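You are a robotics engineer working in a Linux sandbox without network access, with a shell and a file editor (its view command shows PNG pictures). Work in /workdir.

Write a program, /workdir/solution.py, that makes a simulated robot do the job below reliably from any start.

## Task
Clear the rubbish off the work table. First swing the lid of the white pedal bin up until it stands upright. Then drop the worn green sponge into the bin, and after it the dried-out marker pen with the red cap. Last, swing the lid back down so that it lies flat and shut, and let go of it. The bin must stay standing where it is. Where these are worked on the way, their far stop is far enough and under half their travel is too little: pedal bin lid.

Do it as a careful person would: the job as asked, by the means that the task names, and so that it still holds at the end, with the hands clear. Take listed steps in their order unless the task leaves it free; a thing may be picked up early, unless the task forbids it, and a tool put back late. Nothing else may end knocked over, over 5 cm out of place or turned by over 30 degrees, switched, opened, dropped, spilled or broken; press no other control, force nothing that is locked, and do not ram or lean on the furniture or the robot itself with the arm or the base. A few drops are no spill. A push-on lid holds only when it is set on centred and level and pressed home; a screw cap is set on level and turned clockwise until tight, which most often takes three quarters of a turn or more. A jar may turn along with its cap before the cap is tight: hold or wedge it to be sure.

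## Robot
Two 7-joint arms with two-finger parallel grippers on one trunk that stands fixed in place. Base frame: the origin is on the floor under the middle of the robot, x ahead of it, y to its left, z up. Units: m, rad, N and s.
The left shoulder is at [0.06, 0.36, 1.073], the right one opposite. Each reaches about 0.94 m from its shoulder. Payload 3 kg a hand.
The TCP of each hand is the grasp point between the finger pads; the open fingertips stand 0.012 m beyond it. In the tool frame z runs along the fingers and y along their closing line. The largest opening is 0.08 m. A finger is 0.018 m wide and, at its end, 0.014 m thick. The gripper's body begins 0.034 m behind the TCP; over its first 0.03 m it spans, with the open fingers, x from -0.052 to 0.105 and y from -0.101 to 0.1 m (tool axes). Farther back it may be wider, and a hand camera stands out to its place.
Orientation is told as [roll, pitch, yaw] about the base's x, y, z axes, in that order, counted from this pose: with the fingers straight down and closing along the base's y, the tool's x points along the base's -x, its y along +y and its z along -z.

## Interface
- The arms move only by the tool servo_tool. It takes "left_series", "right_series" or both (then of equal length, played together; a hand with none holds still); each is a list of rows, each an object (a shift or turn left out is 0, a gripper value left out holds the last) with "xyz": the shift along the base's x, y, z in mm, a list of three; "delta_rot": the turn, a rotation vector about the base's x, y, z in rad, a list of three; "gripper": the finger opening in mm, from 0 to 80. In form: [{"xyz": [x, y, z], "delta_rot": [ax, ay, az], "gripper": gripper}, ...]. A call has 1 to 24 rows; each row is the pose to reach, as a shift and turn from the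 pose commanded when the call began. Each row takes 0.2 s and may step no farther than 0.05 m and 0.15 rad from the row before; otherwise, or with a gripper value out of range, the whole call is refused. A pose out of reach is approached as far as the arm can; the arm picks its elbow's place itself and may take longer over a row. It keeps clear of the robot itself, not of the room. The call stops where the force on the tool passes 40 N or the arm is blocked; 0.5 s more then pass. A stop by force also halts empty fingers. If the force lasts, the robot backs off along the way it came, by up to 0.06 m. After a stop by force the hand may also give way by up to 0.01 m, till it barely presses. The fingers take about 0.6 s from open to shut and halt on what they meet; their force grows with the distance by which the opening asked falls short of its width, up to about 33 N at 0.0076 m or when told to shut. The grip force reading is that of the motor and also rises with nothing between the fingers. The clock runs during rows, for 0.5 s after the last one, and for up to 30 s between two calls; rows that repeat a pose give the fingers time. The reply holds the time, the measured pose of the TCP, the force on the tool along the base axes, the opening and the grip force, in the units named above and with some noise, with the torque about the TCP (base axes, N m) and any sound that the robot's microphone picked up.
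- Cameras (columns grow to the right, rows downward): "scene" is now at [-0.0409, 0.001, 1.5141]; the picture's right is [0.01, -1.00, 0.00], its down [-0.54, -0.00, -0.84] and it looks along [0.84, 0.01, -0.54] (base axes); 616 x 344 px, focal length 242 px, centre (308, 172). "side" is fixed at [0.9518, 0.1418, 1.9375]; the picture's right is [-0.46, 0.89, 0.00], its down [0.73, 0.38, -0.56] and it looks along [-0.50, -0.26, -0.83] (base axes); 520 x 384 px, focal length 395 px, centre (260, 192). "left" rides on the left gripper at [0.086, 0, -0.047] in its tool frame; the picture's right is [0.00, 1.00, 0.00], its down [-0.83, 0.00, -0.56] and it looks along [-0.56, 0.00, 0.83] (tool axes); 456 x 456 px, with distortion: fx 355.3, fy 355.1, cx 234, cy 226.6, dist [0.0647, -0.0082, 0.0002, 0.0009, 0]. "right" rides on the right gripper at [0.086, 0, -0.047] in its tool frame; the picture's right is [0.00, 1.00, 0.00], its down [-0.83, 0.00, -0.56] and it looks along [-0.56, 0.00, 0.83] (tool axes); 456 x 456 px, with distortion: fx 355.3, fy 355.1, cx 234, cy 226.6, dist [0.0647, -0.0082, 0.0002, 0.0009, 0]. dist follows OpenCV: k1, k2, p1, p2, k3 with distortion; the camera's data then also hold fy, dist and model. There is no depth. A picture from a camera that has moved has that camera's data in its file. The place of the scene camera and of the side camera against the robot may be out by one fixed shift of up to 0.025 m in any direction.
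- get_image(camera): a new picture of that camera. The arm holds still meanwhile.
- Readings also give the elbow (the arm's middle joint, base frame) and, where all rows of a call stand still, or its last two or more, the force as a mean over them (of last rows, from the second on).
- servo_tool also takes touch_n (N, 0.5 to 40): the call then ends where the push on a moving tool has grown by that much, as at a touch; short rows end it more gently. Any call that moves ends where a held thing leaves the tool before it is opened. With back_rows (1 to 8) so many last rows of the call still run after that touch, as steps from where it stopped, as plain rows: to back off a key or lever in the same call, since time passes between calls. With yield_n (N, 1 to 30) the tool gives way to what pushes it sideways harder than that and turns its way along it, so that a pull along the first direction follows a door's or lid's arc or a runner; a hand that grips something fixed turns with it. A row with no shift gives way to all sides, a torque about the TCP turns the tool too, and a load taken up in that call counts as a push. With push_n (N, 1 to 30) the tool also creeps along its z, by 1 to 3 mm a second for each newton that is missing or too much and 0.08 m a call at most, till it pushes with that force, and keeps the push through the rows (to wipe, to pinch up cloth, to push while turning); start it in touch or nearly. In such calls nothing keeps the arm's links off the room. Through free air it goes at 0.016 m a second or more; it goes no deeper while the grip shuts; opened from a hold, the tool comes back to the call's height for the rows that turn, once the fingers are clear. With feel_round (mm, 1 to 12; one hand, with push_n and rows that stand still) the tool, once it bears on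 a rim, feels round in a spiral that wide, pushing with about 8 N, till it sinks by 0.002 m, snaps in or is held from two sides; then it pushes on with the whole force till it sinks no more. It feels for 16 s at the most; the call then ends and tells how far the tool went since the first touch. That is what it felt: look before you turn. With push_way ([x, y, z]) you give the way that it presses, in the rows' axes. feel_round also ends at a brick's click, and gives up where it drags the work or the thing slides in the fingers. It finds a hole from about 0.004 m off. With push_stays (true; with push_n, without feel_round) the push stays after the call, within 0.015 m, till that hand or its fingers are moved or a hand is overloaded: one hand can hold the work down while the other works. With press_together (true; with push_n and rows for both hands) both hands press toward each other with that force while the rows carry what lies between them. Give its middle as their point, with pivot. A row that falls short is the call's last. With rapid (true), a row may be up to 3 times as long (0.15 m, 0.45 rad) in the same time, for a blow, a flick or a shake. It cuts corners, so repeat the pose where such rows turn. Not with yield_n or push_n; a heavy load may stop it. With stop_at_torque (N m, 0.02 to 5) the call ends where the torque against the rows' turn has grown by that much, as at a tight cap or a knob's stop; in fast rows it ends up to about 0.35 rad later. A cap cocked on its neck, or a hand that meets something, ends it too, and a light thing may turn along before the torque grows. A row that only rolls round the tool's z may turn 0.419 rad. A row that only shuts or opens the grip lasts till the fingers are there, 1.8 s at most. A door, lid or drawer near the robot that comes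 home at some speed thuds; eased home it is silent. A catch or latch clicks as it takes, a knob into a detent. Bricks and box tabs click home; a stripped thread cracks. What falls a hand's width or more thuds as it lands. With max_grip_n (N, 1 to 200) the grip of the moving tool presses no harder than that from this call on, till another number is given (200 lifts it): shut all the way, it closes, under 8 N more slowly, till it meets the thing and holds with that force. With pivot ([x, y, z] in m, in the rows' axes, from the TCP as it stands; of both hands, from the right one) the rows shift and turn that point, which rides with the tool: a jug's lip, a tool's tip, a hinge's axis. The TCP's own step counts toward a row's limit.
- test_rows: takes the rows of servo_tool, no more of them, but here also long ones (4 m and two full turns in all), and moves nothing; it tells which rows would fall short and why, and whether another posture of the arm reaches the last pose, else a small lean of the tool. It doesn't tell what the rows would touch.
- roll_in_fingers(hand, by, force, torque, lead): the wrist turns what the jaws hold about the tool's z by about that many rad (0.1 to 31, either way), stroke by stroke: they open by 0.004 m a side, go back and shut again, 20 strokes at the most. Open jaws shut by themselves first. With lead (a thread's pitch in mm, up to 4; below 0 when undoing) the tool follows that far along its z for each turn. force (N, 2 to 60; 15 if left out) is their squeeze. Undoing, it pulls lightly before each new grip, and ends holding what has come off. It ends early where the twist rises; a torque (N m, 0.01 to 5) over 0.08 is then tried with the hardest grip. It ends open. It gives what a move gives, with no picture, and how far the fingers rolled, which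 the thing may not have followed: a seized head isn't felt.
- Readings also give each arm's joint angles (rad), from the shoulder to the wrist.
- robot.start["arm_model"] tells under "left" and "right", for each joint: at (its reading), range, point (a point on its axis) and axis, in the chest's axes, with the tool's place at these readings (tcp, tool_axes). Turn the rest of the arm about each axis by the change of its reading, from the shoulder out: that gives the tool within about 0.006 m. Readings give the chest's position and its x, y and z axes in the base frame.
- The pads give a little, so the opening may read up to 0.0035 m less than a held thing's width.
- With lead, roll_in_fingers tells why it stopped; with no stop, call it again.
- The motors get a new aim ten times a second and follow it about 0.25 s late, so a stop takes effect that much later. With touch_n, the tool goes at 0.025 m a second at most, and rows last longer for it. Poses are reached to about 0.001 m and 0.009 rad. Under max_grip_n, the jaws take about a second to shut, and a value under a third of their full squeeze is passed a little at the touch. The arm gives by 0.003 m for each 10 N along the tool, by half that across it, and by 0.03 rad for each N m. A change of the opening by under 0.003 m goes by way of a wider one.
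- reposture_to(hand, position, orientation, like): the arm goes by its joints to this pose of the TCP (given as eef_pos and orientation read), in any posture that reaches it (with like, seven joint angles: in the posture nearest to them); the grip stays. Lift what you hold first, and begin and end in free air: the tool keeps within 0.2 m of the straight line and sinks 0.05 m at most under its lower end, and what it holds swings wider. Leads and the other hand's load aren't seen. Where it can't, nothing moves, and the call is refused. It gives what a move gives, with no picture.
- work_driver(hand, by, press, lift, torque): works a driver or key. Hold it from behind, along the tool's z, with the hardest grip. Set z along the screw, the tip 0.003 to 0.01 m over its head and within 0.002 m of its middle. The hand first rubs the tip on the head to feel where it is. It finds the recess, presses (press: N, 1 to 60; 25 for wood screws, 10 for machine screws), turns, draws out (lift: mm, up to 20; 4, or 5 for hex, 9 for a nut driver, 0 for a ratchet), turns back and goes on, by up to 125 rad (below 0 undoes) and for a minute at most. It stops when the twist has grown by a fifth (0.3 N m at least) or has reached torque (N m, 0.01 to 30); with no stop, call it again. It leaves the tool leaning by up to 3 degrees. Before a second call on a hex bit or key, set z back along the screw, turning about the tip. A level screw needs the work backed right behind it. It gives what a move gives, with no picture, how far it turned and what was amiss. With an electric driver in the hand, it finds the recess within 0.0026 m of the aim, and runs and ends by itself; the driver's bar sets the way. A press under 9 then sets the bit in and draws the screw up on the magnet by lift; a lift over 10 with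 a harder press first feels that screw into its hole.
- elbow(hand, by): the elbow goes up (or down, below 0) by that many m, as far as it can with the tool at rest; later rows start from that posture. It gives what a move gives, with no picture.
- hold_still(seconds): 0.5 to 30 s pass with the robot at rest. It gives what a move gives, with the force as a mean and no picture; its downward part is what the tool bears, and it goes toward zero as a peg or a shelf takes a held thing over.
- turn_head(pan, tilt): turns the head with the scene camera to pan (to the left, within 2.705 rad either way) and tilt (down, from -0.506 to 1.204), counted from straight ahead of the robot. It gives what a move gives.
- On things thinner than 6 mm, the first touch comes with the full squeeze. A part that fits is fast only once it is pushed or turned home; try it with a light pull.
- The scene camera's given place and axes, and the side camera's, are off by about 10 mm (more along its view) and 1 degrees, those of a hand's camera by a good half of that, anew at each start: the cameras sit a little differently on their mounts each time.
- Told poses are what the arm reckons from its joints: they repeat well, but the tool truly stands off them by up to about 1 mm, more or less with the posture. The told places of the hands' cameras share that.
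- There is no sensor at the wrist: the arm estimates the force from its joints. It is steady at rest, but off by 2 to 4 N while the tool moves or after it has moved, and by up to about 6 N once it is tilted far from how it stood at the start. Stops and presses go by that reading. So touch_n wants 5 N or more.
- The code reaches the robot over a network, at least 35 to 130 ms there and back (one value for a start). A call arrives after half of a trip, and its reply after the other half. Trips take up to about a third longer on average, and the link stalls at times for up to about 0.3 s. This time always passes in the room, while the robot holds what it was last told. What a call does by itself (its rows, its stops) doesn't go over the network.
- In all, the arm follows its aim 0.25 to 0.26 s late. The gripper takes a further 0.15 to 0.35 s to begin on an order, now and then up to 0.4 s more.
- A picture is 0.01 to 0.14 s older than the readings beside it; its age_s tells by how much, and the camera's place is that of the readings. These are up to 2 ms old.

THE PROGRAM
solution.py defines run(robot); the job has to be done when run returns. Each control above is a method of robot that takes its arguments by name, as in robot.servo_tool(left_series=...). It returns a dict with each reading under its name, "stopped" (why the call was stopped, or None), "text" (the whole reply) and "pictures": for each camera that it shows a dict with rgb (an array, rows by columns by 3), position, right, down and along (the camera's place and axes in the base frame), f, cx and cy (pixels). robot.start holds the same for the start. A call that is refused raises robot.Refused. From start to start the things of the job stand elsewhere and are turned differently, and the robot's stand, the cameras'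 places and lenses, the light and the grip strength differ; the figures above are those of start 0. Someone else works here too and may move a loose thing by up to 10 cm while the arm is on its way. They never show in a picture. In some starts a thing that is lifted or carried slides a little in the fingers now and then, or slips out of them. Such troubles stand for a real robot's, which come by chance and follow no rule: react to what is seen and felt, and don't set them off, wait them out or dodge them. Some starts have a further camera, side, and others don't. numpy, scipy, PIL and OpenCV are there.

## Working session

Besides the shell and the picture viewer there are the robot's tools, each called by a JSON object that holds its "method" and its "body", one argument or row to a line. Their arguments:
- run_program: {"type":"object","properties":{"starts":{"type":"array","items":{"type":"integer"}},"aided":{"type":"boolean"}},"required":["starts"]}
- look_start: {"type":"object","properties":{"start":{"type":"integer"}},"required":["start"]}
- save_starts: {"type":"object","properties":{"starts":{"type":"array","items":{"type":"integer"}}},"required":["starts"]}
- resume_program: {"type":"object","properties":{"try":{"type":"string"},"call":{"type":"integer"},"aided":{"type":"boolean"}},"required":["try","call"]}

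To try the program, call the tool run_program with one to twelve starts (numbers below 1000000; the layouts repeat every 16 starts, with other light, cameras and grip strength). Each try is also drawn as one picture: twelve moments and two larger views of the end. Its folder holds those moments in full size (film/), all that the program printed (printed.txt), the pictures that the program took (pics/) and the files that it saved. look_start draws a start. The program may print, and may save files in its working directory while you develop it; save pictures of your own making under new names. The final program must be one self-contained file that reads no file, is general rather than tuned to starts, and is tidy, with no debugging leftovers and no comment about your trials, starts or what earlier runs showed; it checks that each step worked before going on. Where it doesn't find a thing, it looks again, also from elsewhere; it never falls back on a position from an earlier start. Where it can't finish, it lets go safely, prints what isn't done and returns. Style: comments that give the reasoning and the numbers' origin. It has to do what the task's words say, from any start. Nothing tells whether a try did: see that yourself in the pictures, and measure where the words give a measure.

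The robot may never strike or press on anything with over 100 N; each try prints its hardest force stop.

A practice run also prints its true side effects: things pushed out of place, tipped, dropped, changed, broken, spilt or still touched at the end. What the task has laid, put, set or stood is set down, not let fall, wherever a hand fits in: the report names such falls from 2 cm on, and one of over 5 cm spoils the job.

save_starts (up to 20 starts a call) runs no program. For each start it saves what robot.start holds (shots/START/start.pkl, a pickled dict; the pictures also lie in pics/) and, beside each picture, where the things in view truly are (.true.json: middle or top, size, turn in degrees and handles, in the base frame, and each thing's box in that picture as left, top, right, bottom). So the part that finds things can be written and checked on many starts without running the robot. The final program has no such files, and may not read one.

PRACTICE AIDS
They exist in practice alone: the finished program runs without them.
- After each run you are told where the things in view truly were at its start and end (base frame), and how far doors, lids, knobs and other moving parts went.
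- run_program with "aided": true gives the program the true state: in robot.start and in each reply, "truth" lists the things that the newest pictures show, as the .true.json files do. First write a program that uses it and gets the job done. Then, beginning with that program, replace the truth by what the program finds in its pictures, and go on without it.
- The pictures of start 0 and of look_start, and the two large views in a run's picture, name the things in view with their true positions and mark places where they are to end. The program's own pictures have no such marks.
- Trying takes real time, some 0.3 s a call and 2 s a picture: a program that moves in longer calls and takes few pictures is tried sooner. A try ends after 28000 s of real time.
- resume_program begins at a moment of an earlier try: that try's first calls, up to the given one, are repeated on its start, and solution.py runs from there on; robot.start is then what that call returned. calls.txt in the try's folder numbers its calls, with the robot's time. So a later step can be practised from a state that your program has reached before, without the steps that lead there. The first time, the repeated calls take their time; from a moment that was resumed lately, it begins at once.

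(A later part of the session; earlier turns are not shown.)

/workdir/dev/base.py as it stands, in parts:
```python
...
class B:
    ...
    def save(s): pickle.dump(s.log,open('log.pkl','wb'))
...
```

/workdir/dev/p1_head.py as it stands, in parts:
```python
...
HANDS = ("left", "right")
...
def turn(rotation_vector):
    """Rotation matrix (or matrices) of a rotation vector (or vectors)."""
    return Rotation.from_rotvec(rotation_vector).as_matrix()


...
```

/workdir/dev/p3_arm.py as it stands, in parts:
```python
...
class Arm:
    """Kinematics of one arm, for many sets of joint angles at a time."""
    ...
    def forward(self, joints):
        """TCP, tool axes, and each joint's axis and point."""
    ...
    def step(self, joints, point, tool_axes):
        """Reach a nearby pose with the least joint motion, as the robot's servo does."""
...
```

{"method": "run_program", "body": {
  "starts": [0,2,8,15],
  "aided": true
}}

```text
start 0: the program crashed; ended at 169 s after 98 calls; force stops 0; side effects: none; picture: runs/004_start0/film.png
truly, at the start (base frame, m): pedal bin lid middle [0.599, -0.05, 1.063], turned to -0.0 degrees (shut 0.0, open 94.0); sponge middle [0.545, -0.48, 0.716]; pedal bin middle [0.6, -0.05, 0.872], turned -90.0 degrees; marker pen middle [0.595, 0.188, 0.709], turned -147.0 degrees
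truly, at the end (base frame, m): pedal bin lid middle [0.628, -0.05, 1.063], turned to -0.0 degrees (shut 0.0, open 94.0); sponge middle [0.602, -0.062, 0.74]; pedal bin middle [0.629, -0.05, 0.872], turned -90.0 degrees; marker pen middle [0.715, -0.057, 0.733], turned -96.0 degrees; pedal middle [0.479, -0.049, 0.739], turned to -0.0 degrees (shut 0.0, open 6.0)
truly, parts that move: pedal bin lid turns from 0 (shut) to 94 (open) degrees: -0 at the start, -0 to 94 on the way, -0 at the end; pedal turns from 0 (shut) to 6 (open) degrees: -0 at the start, -0 to -0 on the way, -0 at the end; kitchen scale tare button slides from 0 (shut) to 2 (open) mm: -0 at the start, -0 to -0 on the way, -0 at the end
cam {'left': array([ 0.08570686, -0.0002284 , -0.04697151]), 'right': array([ 0.08610103, -0.0003344 , -0.04670076])}
left cost 0.00 [ 0.716 -0.15   0.096  1.154  0.016  2.136  0.82 ]
right cost 0.00 [ 0.26  -0.403  0.113  1.395  0.054  2.145  0.393]
left cost 0.00 [ 0.545 -0.939 -0.417  2.243 -0.342  1.782  0.216]
left cost 0.00 [ 1.14   0.126 -0.799  1.656  0.093  1.395 -1.281]
left cost 0.00 [ 1.272 -0.258 -0.557  2.009 -0.138  1.356  0.113]
left cost 0.00 [ 1.283  0.101 -0.396  1.651  0.038  1.401  1.189]
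right cost 0.00 [ 0.182 -0.845 -0.237  2.257 -0.185  1.714  0.   ]
right cost 0.00 [ 0.623 -0.08  -0.372  1.855 -0.026  1.363 -1.222]
right cost 0.00 [ 0.654 -0.391 -0.11   2.175 -0.045  1.351  0.042]
right cost 0.00 [ 0.646 -0.077  0.154  1.854  0.009  1.367  1.237]
swing left 0.12052102512636906
False
lid 94.0
left cost 0.00 [ 0.986  0.517 -0.564  0.922 -0.096  1.154 -0.993]
sponge 0.044824432040414246 [ 0.545 -0.48   0.716]
grip 0.0362 8.1 [0.5, -0.5, -0.1]
lift 0.0372
right cost 0.43 [ 1.922 -0.585 -2.244  2.327 -0.862  0.609 -0.531]
over 0.0322
['heard: thud']
right cost 0.00 [ 1.248  0.3   -0.819  1.723  0.227  1.223 -0.157]
marker pen 0.24408086482053504 [0.595 0.188 0.709]
grip 0.0158 32.7 [0.8, 1.9, 0.9]
lift 0.0158
left cost 1.19 [ 2.292 -1.147 -1.916  2.016 -1.299  1.098 -1.539]
over 0.0158
['heard: thud, thud']
left cost 0.38 [ 2.7   -0.613 -1.77   1.759 -0.953  1.157 -0.382]
swing right 0.024830281867489597
Traceback (most recent call last):
  File "solution.py", line 554, in run
    do_swing(UPRIGHT,0)
    ~~~~~~~~^^^^^^^^^^^
  File "solution.py", line 526, in do_swing
    d.glide(h,r[3:4]); d.glide(h,r[4:-2]); d.glide(h,r[-2:-1]); print('heard' in d.readings['text']); d.glide(h,r[-1:]); lid=l
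                       ~~~~~~~^^^^^^^^^^^
  File "solution.py", line 487, in glide
    raise Trouble(f"the {hand} hand fell short of its goal")
<run_path>.Trouble: the right hand fell short of its goal

start 2: the program ran to its end; ended at 183 s after 107 calls; force stops 0; side effects: none; picture: runs/004_start2/film.png
truly, at the start (base frame, m): pedal bin lid middle [0.599, 0.05, 1.063], turned to -0.0 degrees (shut 0.0, open 94.0); sponge middle [0.678, -0.162, 0.716]; pedal bin middle [0.6, 0.05, 0.872], turned -90.0 degrees; marker pen middle [0.615, 0.352, 0.709], turned -15.0 degrees
truly, at the end (base frame, m): pedal bin lid middle [0.748, 0.05, 1.174], turned to 94.0 degrees (shut 0.0, open 94.0); sponge middle [0.576, 0.051, 0.74]; pedal bin middle [0.6, 0.05, 0.872], turned -90.0 degrees; marker pen middle [0.638, 0.031, 0.734], turned -115.0 degrees
truly, parts that move: pedal bin lid turns from 0 (shut) to 94 (open) degrees: -0 at the start, -0 to 94 on the way, 94 at the end; pedal turns from 0 (shut) to 6 (open) degrees: -0 at the start, -0 to -0 on the way, -0 at the end; kitchen scale tare button slides from 0 (shut) to 2 (open) mm: -0 at the start, -0 to -0 on the way, -0 at the end
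cam {'left': array([ 0.08579446, -0.0002714 , -0.04732851]), 'right': array([ 0.0857, -0.0001, -0.0468])}
left cost 0.00 [ 0.475 -0.386  0.117  1.281  0.058  2.246  0.618]
right cost 0.00 [ 0.55  -0.328  0.18   1.48   0.063  1.984  0.745]
left cost 0.00 [ 0.394 -0.895 -0.347  2.253 -0.281  1.744  0.126]
left cost 0.00 [ 0.941 -0.098 -0.672  1.855 -0.063  1.365 -1.197]
left cost 0.00 [ 0.915 -0.412 -0.328  2.171 -0.136  1.367  0.119]
left cost 0.00 [ 0.895 -0.08  -0.087  1.862 -0.005  1.358  1.25 ]
right cost 0.00 [ 0.414 -0.899 -0.356  2.251 -0.284  1.751  0.133]
right cost 0.00 [ 0.92   0.108 -0.559  1.651  0.056  1.4   -1.257]
right cost 0.00 [ 1.072 -0.236 -0.379  2.011 -0.093  1.349  0.075]
right cost 0.00 [ 1.105  0.096 -0.209  1.649  0.021  1.396  1.204]
swing right 0.12025720659139058
False
lid 94.0
right cost 0.00 [ 0.888  0.499 -0.391  0.906 -0.216  1.173 -0.949]
sponge 0.9703455316042504 [ 0.678 -0.162  0.716]
grip 0.0378 7.9 [-0.3, 0.5, -0.4]
lift 0.0326
right cost 1.21 [ 2.637 -1.258 -2.025  1.421 -0.925  1.325 -2.101]
over 0.032
['heard: thud']
right cost 0.00 [ 1.314  0.553 -0.881  1.44   0.424  1.353  0.415]
marker pen 0.019132885470767785 [0.615 0.352 0.709]
grip 0.016 21.6 [1.2, -0.1, 0.9]
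lift 0.0157
left cost 0.45 [ 2.232 -0.733 -2.238  2.129 -0.909  0.731  0.346]
over 0.0157
['heard: thud']
left cost 0.05 [ 2.365 -0.354 -1.693  1.976 -0.698  0.934 -0.579]
swing left 0.11246782020742864
False
lid 94.0
left cost 0.04 [ 1.567 -0.527 -0.599  2.649 -1.618  1.031  0.424]

start 8: the program crashed; ended at 65 s after 46 calls; force stops 0; side effects: waste lid is still touched; picture: runs/004_start8/film.png
truly, at the start (base frame, m): pedal bin lid middle [0.577, -0.107, 1.063], turned to -0.0 degrees (shut 0.0, open 94.0); sponge middle [0.662, -0.557, 0.716]; pedal bin middle [0.577, -0.108, 0.872], turned -174.0 degrees; marker pen middle [0.658, 0.106, 0.709], turned 28.0 degrees
truly, at the end (base frame, m): pedal bin lid middle [0.586, -0.197, 1.171], turned to 67.4 degrees (shut 0.0, open 94.0); sponge middle [0.662, -0.557, 0.716]; pedal bin middle [0.577, -0.108, 0.872], turned -174.0 degrees; marker pen middle [0.658, 0.106, 0.709], turned 28.0 degrees
truly, parts that move: pedal bin lid turns from 0 (shut) to 94 (open) degrees: -0 at the start, -0 to 67.4 on the way, 67.4 at the end; pedal turns from 0 (shut) to 6 (open) degrees: -0 at the start, -0 to -0 on the way, -0 at the end
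cam {'left': array([ 0.0856,  0.0003, -0.0471]), 'right': array([ 0.08610586,  0.0002724 , -0.04697231])}
left cost 0.00 [ 0.642 -0.314  0.12   1.47   0.042  1.983  0.773]
right cost 0.00 [ 0.063 -0.328  0.04   1.401  0.016  2.066  0.105]
left cost 0.00 [ 0.492 -0.922 -0.393  2.246 -0.321  1.768  0.178]
left cost 0.00 [ 1.021  0.183 -0.595  1.567  0.108  1.422 -1.276]
left cost 0.00 [ 1.241 -0.176 -0.464  1.946 -0.079  1.354  0.063]
left cost 0.00 [ 1.281  0.164 -0.325  1.569  0.049  1.415  1.182]
right cost 0.00 [-2.000e-03 -8.200e-01 -1.400e-01  2.262e+00 -1.030e-01  1.693e+00
 -1.120e-01]
right cost 0.00 [ 0.412 -0.22  -0.243  2.007 -0.051  1.353 -1.232]
right cost 0.00 [ 0.354 -0.534  0.08   2.293  0.04   1.382 -0.038]
right cost 0.00 [ 0.271 -0.246  0.442  2.012  0.108  1.351  1.182]
swing left 100.01794453392604
Traceback (most recent call last):
  File "solution.py", line 538, in run
    do_swing(0,UPRIGHT)
    ~~~~~~~~^^^^^^^^^^^
  File "solution.py", line 526, in do_swing
    d.glide(h,r[3:4]); d.glide(h,r[4:-2]); d.glide(h,r[-2:-1]); print('heard' in d.readings['text']); d.glide(h,r[-1:]); lid=l
                       ~~~~~~~^^^^^^^^^^^
  File "solution.py", line 487, in glide
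    raise Trouble(f"the {hand} hand fell short of its goal")
<run_path>.Trouble: the left hand fell short of its goal

start 15: the program ran to its end; ended at 181 s after 106 calls; force stops 0; side effects: none; picture: runs/004_start15/film.png
truly, at the start (base frame, m): pedal bin lid middle [0.571, -0.114, 1.063], turned to -0.0 degrees (shut 0.0, open 94.0); sponge middle [0.581, -0.465, 0.716]; pedal bin middle [0.571, -0.113, 0.872], turned -5.0 degrees; marker pen middle [0.584, 0.22, 0.709], turned -21.0 degrees
truly, at the end (base frame, m): pedal bin lid middle [0.571, -0.114, 1.063], turned to -0.0 degrees (shut 0.0, open 94.0); sponge middle [0.57, -0.091, 0.74]; pedal bin middle [0.571, -0.113, 0.872], turned -5.0 degrees; marker pen middle [0.565, -0.135, 0.763], turned 52.0 degrees
truly, parts that move: pedal bin lid turns from 0 (shut) to 94 (open) degrees: -0 at the start, -0 to 94 on the way, -0 at the end; pedal turns from 0 (shut) to 6 (open) degrees: -0 at the start, -0 to -0 on the way, -0 at the end; kitchen scale tare button slides from 0 (shut) to 2 (open) mm: -0 at the start, -0 to -0 on the way, -0 at the end
cam {'left': array([ 0.0859,  0.    , -0.0471]), 'right': array([ 0.08559983,  0.0001712 , -0.0469    ])}
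left cost 0.00 [ 0.656 -0.166  0.131  1.154  0.026  2.154  0.798]
right cost 0.00 [ 0.033 -0.513  0.07   1.639  0.037  2.014  0.11 ]
left cost 0.00 [ 0.497 -0.925 -0.396  2.244 -0.323  1.775  0.182]
left cost 0.00 [ 1.037  0.182 -0.599  1.573  0.098  1.421 -1.279]
left cost 0.00 [ 1.271 -0.178 -0.482  1.946 -0.082  1.358  0.075]
left cost 0.00 [ 1.309  0.164 -0.34   1.571  0.049  1.419  1.176]
right cost 0.00 [-0.017 -0.817 -0.133  2.262 -0.098  1.693 -0.12 ]
right cost 0.00 [ 0.398 -0.244 -0.237  2.03  -0.054  1.358 -1.229]
right cost 0.00 [ 0.333 -0.562  0.089  2.314  0.052  1.386 -0.051]
right cost 0.00 [ 0.236 -0.272  0.468  2.035  0.127  1.353  1.169]
swing right 0.01794453392603576
False
lid 94.0
right cost 0.00 [ 0.801  0.143 -0.374  1.267  0.517  1.463  0.545]
sponge 0.08089558313357999 [ 0.581 -0.465  0.716]
grip 0.0365 8.5 [-1.6, -0.3, 0.4]
lift 0.0339
right cost 0.43 [ 2.037 -0.63  -2.286  2.229 -0.845  0.637 -0.077]
over 0.0326
['heard: thud']
right cost 0.00 [ 1.494  0.087 -1.072  1.955  0.082  1.148 -0.654]
marker pen 0.0 [0.584 0.22  0.709]
grip 0.016 31.9 [-0.7, -1.0, 0.7]
lift 0.016
left cost 1.57 [ 2.281 -0.923 -2.025  2.145 -1.155  0.904  0.623]
over 0.016
['heard: thud']
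left cost 1.35 [ 1.361  0.628 -0.881  1.318  0.475  1.412  1.552]
swing right 0.0007181522980154677
False
lid -0.0
right cost 0.00 [ 1.244 -0.386 -1.384  2.306  0.86   1.138 -0.497]
```

View /workdir/runs/004_start0/film.png

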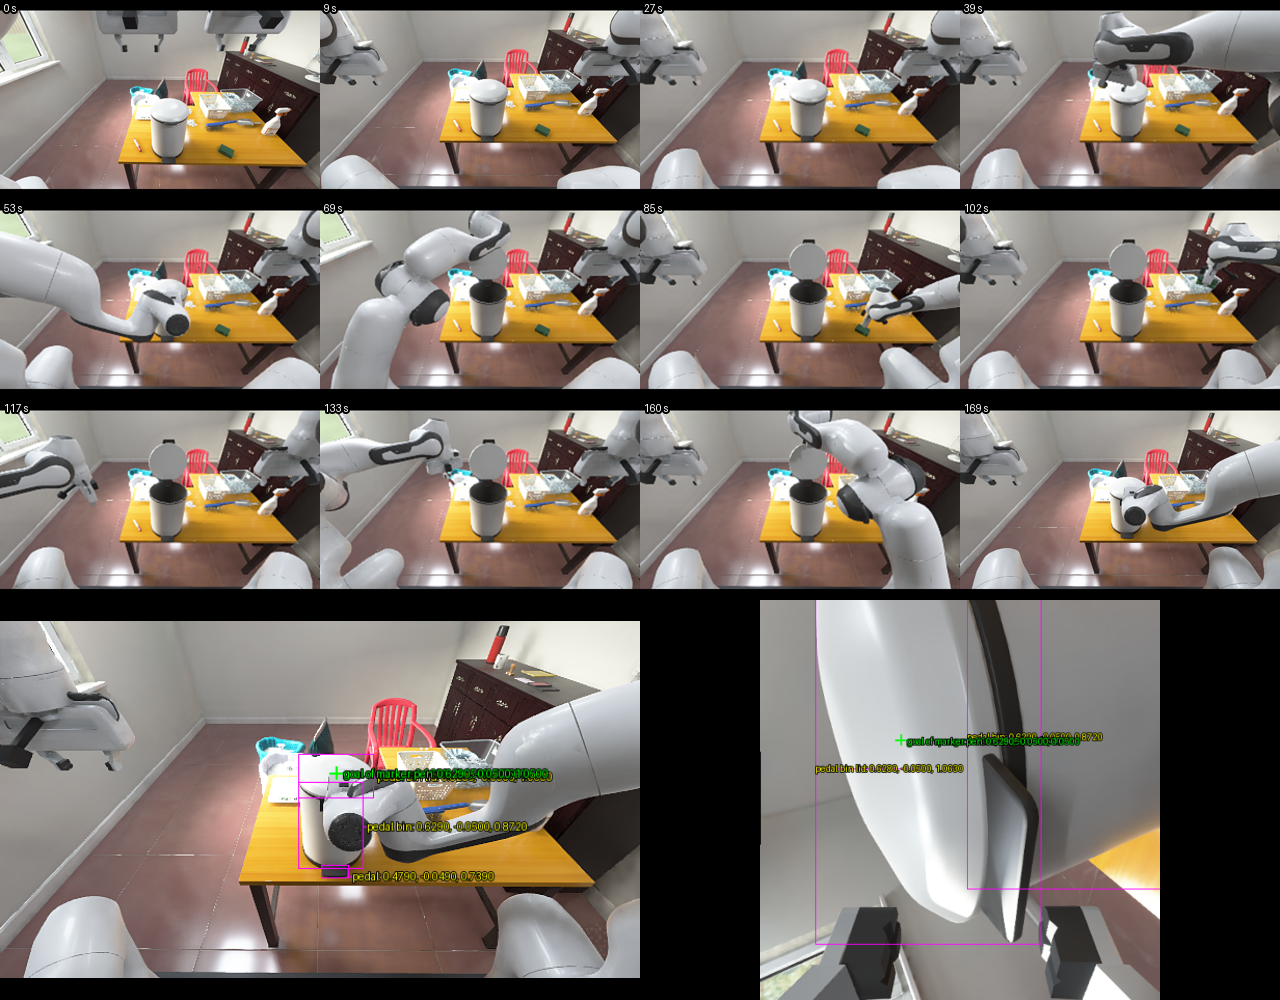

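```bash
cd /workdir; tail -12 runs/004_start0/calls.txt; python3 -c "
import pickle
from PIL import Image
M=Image.new('RGB',(456*4,456*2))
L=pickle.load(open('runs/004_start0/log.pkl','rb'))
for r in L: print(r['tag'],r['cam'],r['truth']['pedal bin']['centre'],r['truth']['pedal bin lid']['now'])
S=[r for r in L if r['tag'] in('hover','held','inside')]+[L[-1]]
L=pickle.load(open('runs/004_start2/log.pkl','rb'))
S+=[r for r in L if r['tag']=='tab1'][-1:]
for j,r in enumerate(S): M.paste(Image.fromarray(r['pic']['rgb']),(456*(j%4),456*(j//4)))
M.save('/tmp/a.png')
"
```

```text
87 140.5 s get_image
88 142.3 s servo_tool
89 144.1 s servo_tool
90 145.9 s servo_tool
91 150.8 s servo_tool
92 152.6 s servo_tool
93 155.1 s servo_tool
94 157.6 s servo_tool
95 157.6 s get_image
96 159.7 s servo_tool
97 165.1 s servo_tool
98 168.8 s servo_tool
start scene [0.6, -0.05, 0.872] -0.0
start right [0.6, -0.05, 0.872] -0.0
start left [0.6, -0.05, 0.872] -0.0
start side [0.6, -0.05, 0.872] -0.0
lid0 scene [0.6, -0.05, 0.872] -0.0
survey left [0.6, -0.05, 0.872] -0.0
survey left [0.6, -0.05, 0.872] -0.0
survey left [0.6, -0.05, 0.872] -0.0
survey right [0.6, -0.05, 0.872] -0.0
survey right [0.6, -0.05, 0.872] -0.0
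survey right [0.6, -0.05, 0.872] -0.0
tab0 left [0.6, -0.05, 0.872] -0.0
tab1 left [0.6, -0.05, 0.872] 94.0
lid1 scene [0.6, -0.05, 0.872] 94.0
home right [0.6, -0.05, 0.872] 94.0
hover right [0.6, -0.05, 0.872] 94.0
held right [0.6, -0.05, 0.872] 94.0
inside right [0.6, -0.05, 0.872] 94.0
home left [0.6, -0.05, 0.872] 94.0
hover left [0.6, -0.05, 0.872] 94.0
held left [0.6, -0.05, 0.872] 94.0
inside left [0.6, -0.05, 0.872] 94.0
tab1 right [0.6, -0.05, 0.872] 94.0
```

View /tmp/a.png

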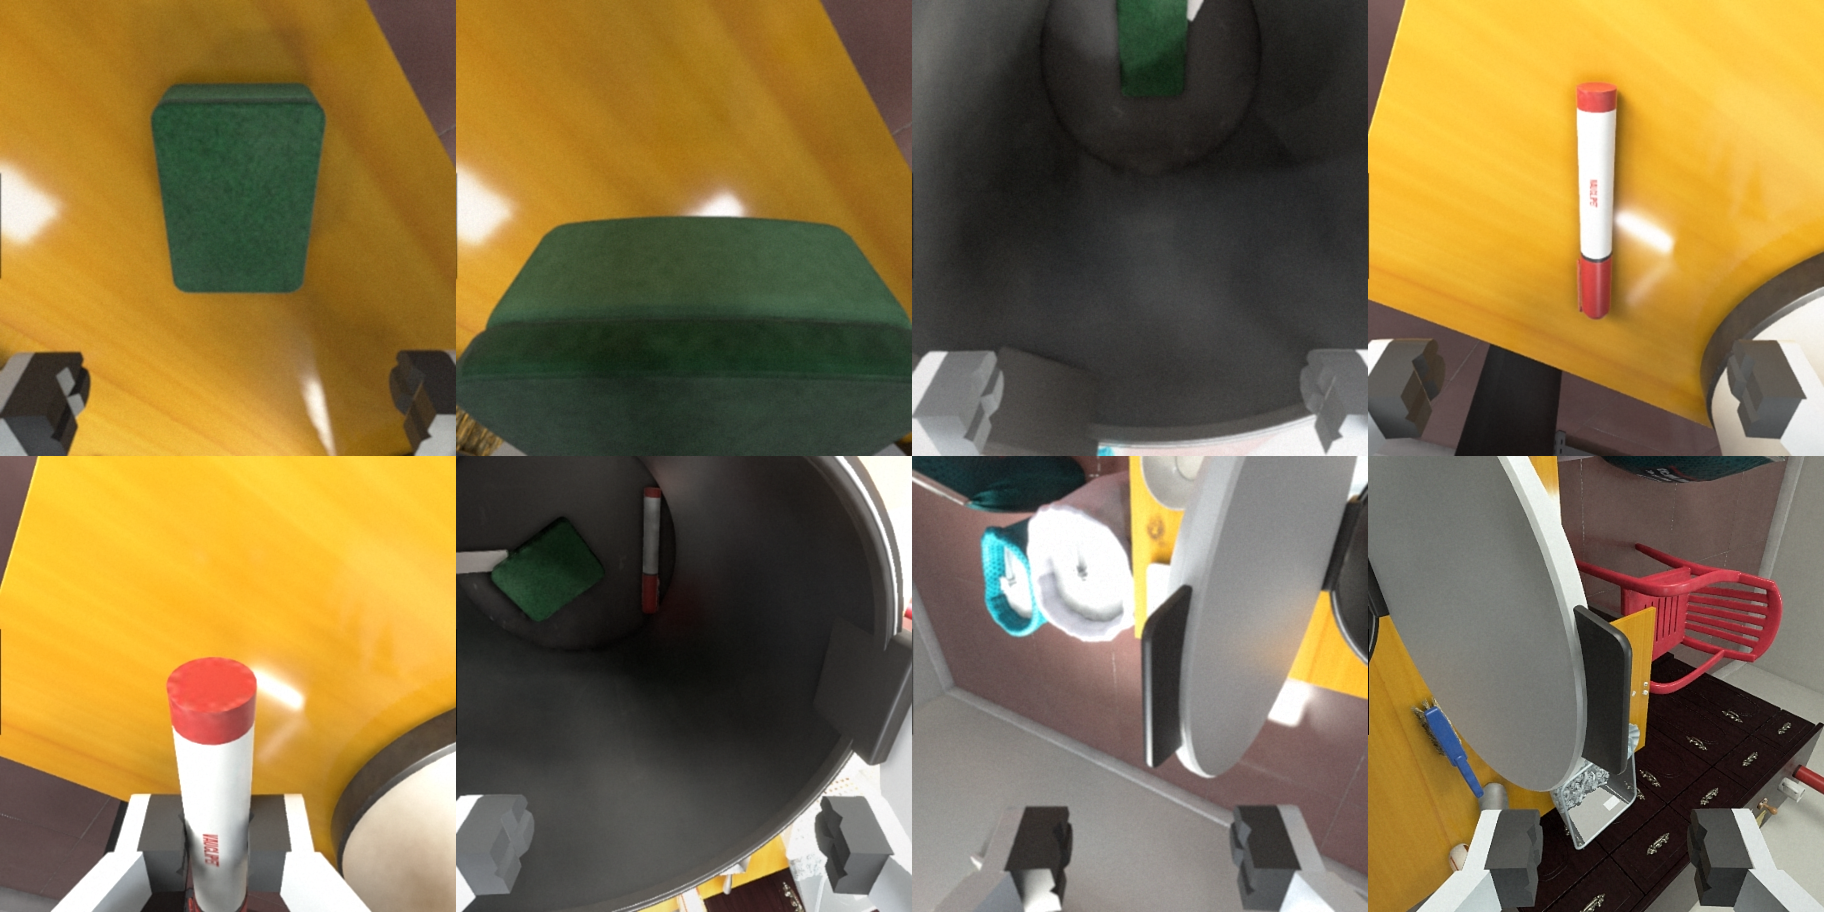

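```bash
cd /workdir; cat > dev/rec.py <<'EOF'


import pickle as _pickle
class _Rec:
    def __init__(s,robot): s._r=robot; s.start=robot.start; s.Refused=robot.Refused; s.log=[('start',{},robot.start)]
    def __getattr__(s,n):
        def f(**k):
            r=getattr(s._r,n)(**k); s.log.append((n,k,r)); return r
        return f
_run=run
def run(robot):
    r=_Rec(robot)
    try: _run(r)
    finally: _pickle.dump(r.log,open('calls.pkl','wb'))
EOF
cat dev/p1_head.py dev/p3_arm.py dev/p4_poses.py dev/p5_robot.py dev/e3.py dev/rec.py > solution.py
cat > dev/cmp.py <<'EOF'
import pickle,sys
exec(''.join(open(f'dev/{f}.py').read() for f in ('p1_head','p3_arm','p4_poses','p5_robot')))
np.set_printoptions(precision=2,suppress=True,linewidth=200)
L=pickle.load(open(sys.argv[1]+'/calls.pkl','rb')); st=L[0][2]; arms={h:Arm(st,h) for h in HANDS}; last=st
thr=float(sys.argv[2]) if len(sys.argv)>2 else 0.08
for i,(n,k,r) in enumerate(L):
    if n=='servo_tool':
        h='left' if 'left_series' in k else 'right'; a=arms[h]; q=np.array([last[h+'_joint angles']]); p,R=a.forward(q)[:2]; q0=q[0]; m=9
        for row in k[h+'_series']:
            q=a.step(q,p+np.array(row.get('xyz',[0,0,0]))/1000,turn(row.get('delta_rot',[0,0,0]))@R); m=min(m,np.minimum(q-a.low,a.high-q).min())
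        qa=np.array(r[h+'_joint angles'])
        extra=[l for l in r['text'].split('\n') if 'reach' in l or 'heard' in l or 'stop' in l]
        if np.abs(qa-q[0]).max()>thr or extra: print(i,h,'from',q0,'pred',q[0],'real',qa,'m%.2f'%m,'dt %.1f rows %d'%(r['t']-last['t'],len(k[h+'_series'])),extra)
    if 'left_eef_pos' in r: last=r
EOF
```

```text
(no output)
```

{"method": "run_program", "body": {
  "starts": [0],
  "aided": true
}}

```text
start 0: the program ran to its end; ended at 176 s after 106 calls; force stops 0; side effects: none; picture: runs/005_start0/film.png
truly, at the start (base frame, m): pedal bin lid middle [0.599, -0.05, 1.063], turned to -0.0 degrees (shut 0.0, open 94.0); sponge middle [0.545, -0.48, 0.716]; pedal bin middle [0.6, -0.05, 0.872], turned -90.0 degrees; marker pen middle [0.595, 0.188, 0.709], turned -147.0 degrees
truly, at the end (base frame, m): pedal bin lid middle [0.743, -0.05, 1.175], turned to 91.6 degrees (shut 0.0, open 94.0); sponge middle [0.576, -0.066, 0.74]; pedal bin middle [0.6, -0.05, 0.872], turned -90.0 degrees; marker pen middle [0.593, 0.04, 0.791], turned 92.0 degrees
truly, parts that move: pedal bin lid turns from 0 (shut) to 94 (open) degrees: -0 at the start, -0 to 94 on the way, 91.6 at the end; pedal turns from 0 (shut) to 6 (open) degrees: -0 at the start, -0 to -0 on the way, -0 at the end; kitchen scale tare button slides from 0 (shut) to 2 (open) mm: -0 at the start, -0 to -0 on the way, -0 at the end
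cam {'left': array([ 0.08570686, -0.0002284 , -0.04697151]), 'right': array([ 0.08610103, -0.0003344 , -0.04670076])}
left cost 0.00 [ 0.716 -0.15   0.096  1.154  0.016  2.136  0.82 ]
right cost 0.00 [ 0.26  -0.403  0.113  1.395  0.054  2.145  0.393]
left cost 0.00 [ 0.543 -0.939 -0.417  2.244 -0.339  1.784  0.215]
left cost 0.00 [ 1.134  0.131 -0.799  1.649  0.105  1.405 -1.283]
left cost 0.00 [ 1.272 -0.26  -0.557  2.011 -0.14   1.351  0.108]
left cost 0.00 [ 1.283  0.098 -0.396  1.655  0.035  1.4    1.196]
right cost 0.00 [ 1.820e-01 -8.480e-01 -2.410e-01  2.258e+00 -1.850e-01  1.710e+00
 -2.000e-03]
right cost 0.00 [ 0.625 -0.079 -0.372  1.852 -0.03   1.368 -1.218]
right cost 0.00 [ 0.653 -0.382 -0.112  2.168 -0.04   1.36   0.04 ]
right cost 0.00 [ 0.646 -0.079  0.152  1.859  0.012  1.36   1.234]
swing left 0.12051994539947639
False
lid 94.0
left cost 0.00 [ 0.998  0.531 -0.59   0.906 -0.084  1.169 -0.995]
sponge 0.019332631504839815 [ 0.545 -0.48   0.716]
grip 0.036 8.0 [-0.2, -2.1, -0.7]
lift 0.0331
right cost 0.43 [ 1.916 -0.586 -2.239  2.328 -0.869  0.611 -0.529]
over 0.0317
['heard: thud']
right cost 0.00 [ 1.203  0.279 -0.759  1.733  0.195  1.206  0.398]
marker pen 0.2440808648205406 [0.595 0.188 0.709]
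grip 0.0158 32.7 [0.1, 1.3, 2.0]
lift 0.0158
left cost 1.17 [ 2.285 -1.155 -1.909  2.019 -1.311  1.103 -1.541]
over 0.0158
['heard: thud, thud']
left cost 0.34 [ 2.69  -0.625 -1.752  1.766 -0.976  1.155 -0.372]
swing right 0.026379059857233145
False
lid 91.6
right cost 0.11 [ 1.553 -0.513 -0.569  2.683 -1.71   1.068  0.518]
```

```bash
cd /workdir; python3 dev/cmp.py runs/005_start0
```

```text
68 right from [ 1.2   0.28 -0.76  1.73  0.2   1.21  0.4 ] pred [ 1.2   0.28 -0.76  1.73  0.2   1.21  0.4 ] real [ 1.2   0.28 -0.76  1.73  0.2   1.21  0.4 ] m1.31 dt 2.2 rows 6 ['heard: thud']
86 left from [ 2.69 -0.62 -1.75  1.77 -0.98  1.15 -0.37] pred [ 2.69 -0.62 -1.75  1.77 -0.98  1.15 -0.37] real [ 2.69 -0.62 -1.75  1.77 -0.98  1.16 -0.37] m0.17 dt 2.5 rows 6 ['heard: thud, thud']
```

```bash
cd /workdir; cat > solution.py <<'EOF'
def run(robot):
    print(robot.start['text'])
EOF
```

```text
(no output)
```

{"method": "resume_program", "body": {
  "try": "004_start0",
  "call": 98
}}

```text
start 0: the program ran to its end; ended at 169 s after 0 calls; force stops 0; side effects: none; picture: runs/006_start0/film.png
truly, at the start (base frame, m): pedal bin lid middle [0.599, -0.05, 1.063], turned to -0.0 degrees (shut 0.0, open 94.0); sponge middle [0.545, -0.48, 0.716]; pedal bin middle [0.6, -0.05, 0.872], turned -90.0 degrees; marker pen middle [0.595, 0.188, 0.709], turned -147.0 degrees
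truly, at the end (base frame, m): pedal bin lid middle [0.628, -0.05, 1.063], turned to -0.0 degrees (shut 0.0, open 94.0); sponge middle [0.602, -0.062, 0.74]; pedal bin middle [0.629, -0.05, 0.872], turned -90.0 degrees; marker pen middle [0.715, -0.057, 0.733], turned -96.0 degrees; pedal middle [0.479, -0.049, 0.739], turned to -0.0 degrees (shut 0.0, open 6.0)
truly, parts that move: pedal bin lid turns from 0 (shut) to 94 (open) degrees: -0 at the start, -0 to 94 on the way, -0 at the end; pedal turns from 0 (shut) to 6 (open) degrees: -0 at the start, -0 to -0 on the way, -0 at the end; kitchen scale tare button slides from 0 (shut) to 2 (open) mm: -0 at the start, -0 to -0 on the way, -0 at the end
t: 168.8
left_eef_pos: [0.3402, 0.4302, 1.2696]
left_orientation: [0.0, 0.007, 0.0]
left_contact_force: [1.2, 0.8, 0.3]
left_wrist_torque: [-0.03, 0.18, 0.0]
left_opening: 0.0797
left_grasp_force: 0.0
left_joint angles: [1.04, -1.162, -0.567, 2.199, -0.56, 1.979, 0.55]
left_elbow: [-0.0349, 0.6079, 1.2631]
right_eef_pos: [0.4712, -0.0509, 1.0819]
right_orientation: [-1.089, 0.003, 1.562]
right_contact_force: [-2.5, 0.4, -3.2]
right_wrist_torque: [0.01, -0.3, 0.11]
right_opening: 0.0422
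right_grasp_force: 0.0
right_joint angles: [1.468, -0.354, -0.649, 2.548, -1.738, 0.871, 0.494]
right_elbow: [0.1051, -0.4131, 1.392]
right joints allow a turn about the tool's z of: [1.571, -4.014]
chest position: [-0.0001, 0.0001, 1.0729]
chest axes: [[1.0, 0.0, 0.0], [0.0, 1.0, -0.0001], [0.0, 0.0001, 1.0]]
head pan, tilt: [-0.002, 0.7]
heard: thud
```

{"method": "resume_program", "body": {
  "try": "004_start0",
  "call": 97
}}

```text
start 0: the program ran to its end; ended at 165 s after 0 calls; force stops 0; side effects: waste lid is still touched; picture: runs/007_start0/film.png
truly, at the start (base frame, m): pedal bin lid middle [0.599, -0.05, 1.063], turned to -0.0 degrees (shut 0.0, open 94.0); sponge middle [0.545, -0.48, 0.716]; pedal bin middle [0.6, -0.05, 0.872], turned -90.0 degrees; marker pen middle [0.595, 0.188, 0.709], turned -147.0 degrees
truly, at the end (base frame, m): pedal bin lid middle [0.651, -0.048, 1.14], turned to 37.4 degrees (shut 0.0, open 94.0); sponge middle [0.576, -0.063, 0.746]; pedal bin middle [0.608, -0.049, 0.877], turned -90.0 degrees; marker pen middle [0.688, -0.057, 0.735], turned -95.0 degrees
truly, parts that move: pedal bin lid turns from 0 (shut) to 94 (open) degrees: -0 at the start, -0 to 94 on the way, 37.4 at the end; pedal turns from 0 (shut) to 6 (open) degrees: -0 at the start, -0 to -0 on the way, -0 at the end; kitchen scale tare button slides from 0 (shut) to 2 (open) mm: -0 at the start, -0 to -0 on the way, -0 at the end
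t: 165.1
left_eef_pos: [0.3395, 0.4299, 1.2699]
left_orientation: [0.0, 0.007, 0.0]
left_contact_force: [1.4, 0.9, 1.0]
left_wrist_torque: [-0.12, 0.21, 0.01]
left_opening: 0.0797
left_grasp_force: 0.0
left_joint angles: [1.04, -1.162, -0.567, 2.199, -0.56, 1.979, 0.552]
left_elbow: [-0.0349, 0.6089, 1.2621]
right_eef_pos: [0.5114, -0.0485, 1.215]
right_orientation: [-0.93, 0.0, 1.581]
right_contact_force: [-10.2, -1.4, 3.1]
right_wrist_torque: [0.14, -0.43, 0.21]
right_opening: 0.0422
right_grasp_force: 0.0
right_joint angles: [1.515, -0.466, -0.686, 2.288, -1.312, 0.902, -0.073]
right_elbow: [0.1071, -0.4481, 1.384]
right joints allow a turn about the tool's z of: [2.094, -3.491]
chest position: [-0.0006, -0.0002, 1.0729]
chest axes: [[1.0, 0.0, 0.0005], [0.0, 1.0, 0.0002], [-0.0005, -0.0002, 1.0]]
head pan, tilt: [-0.002, 0.7]
```

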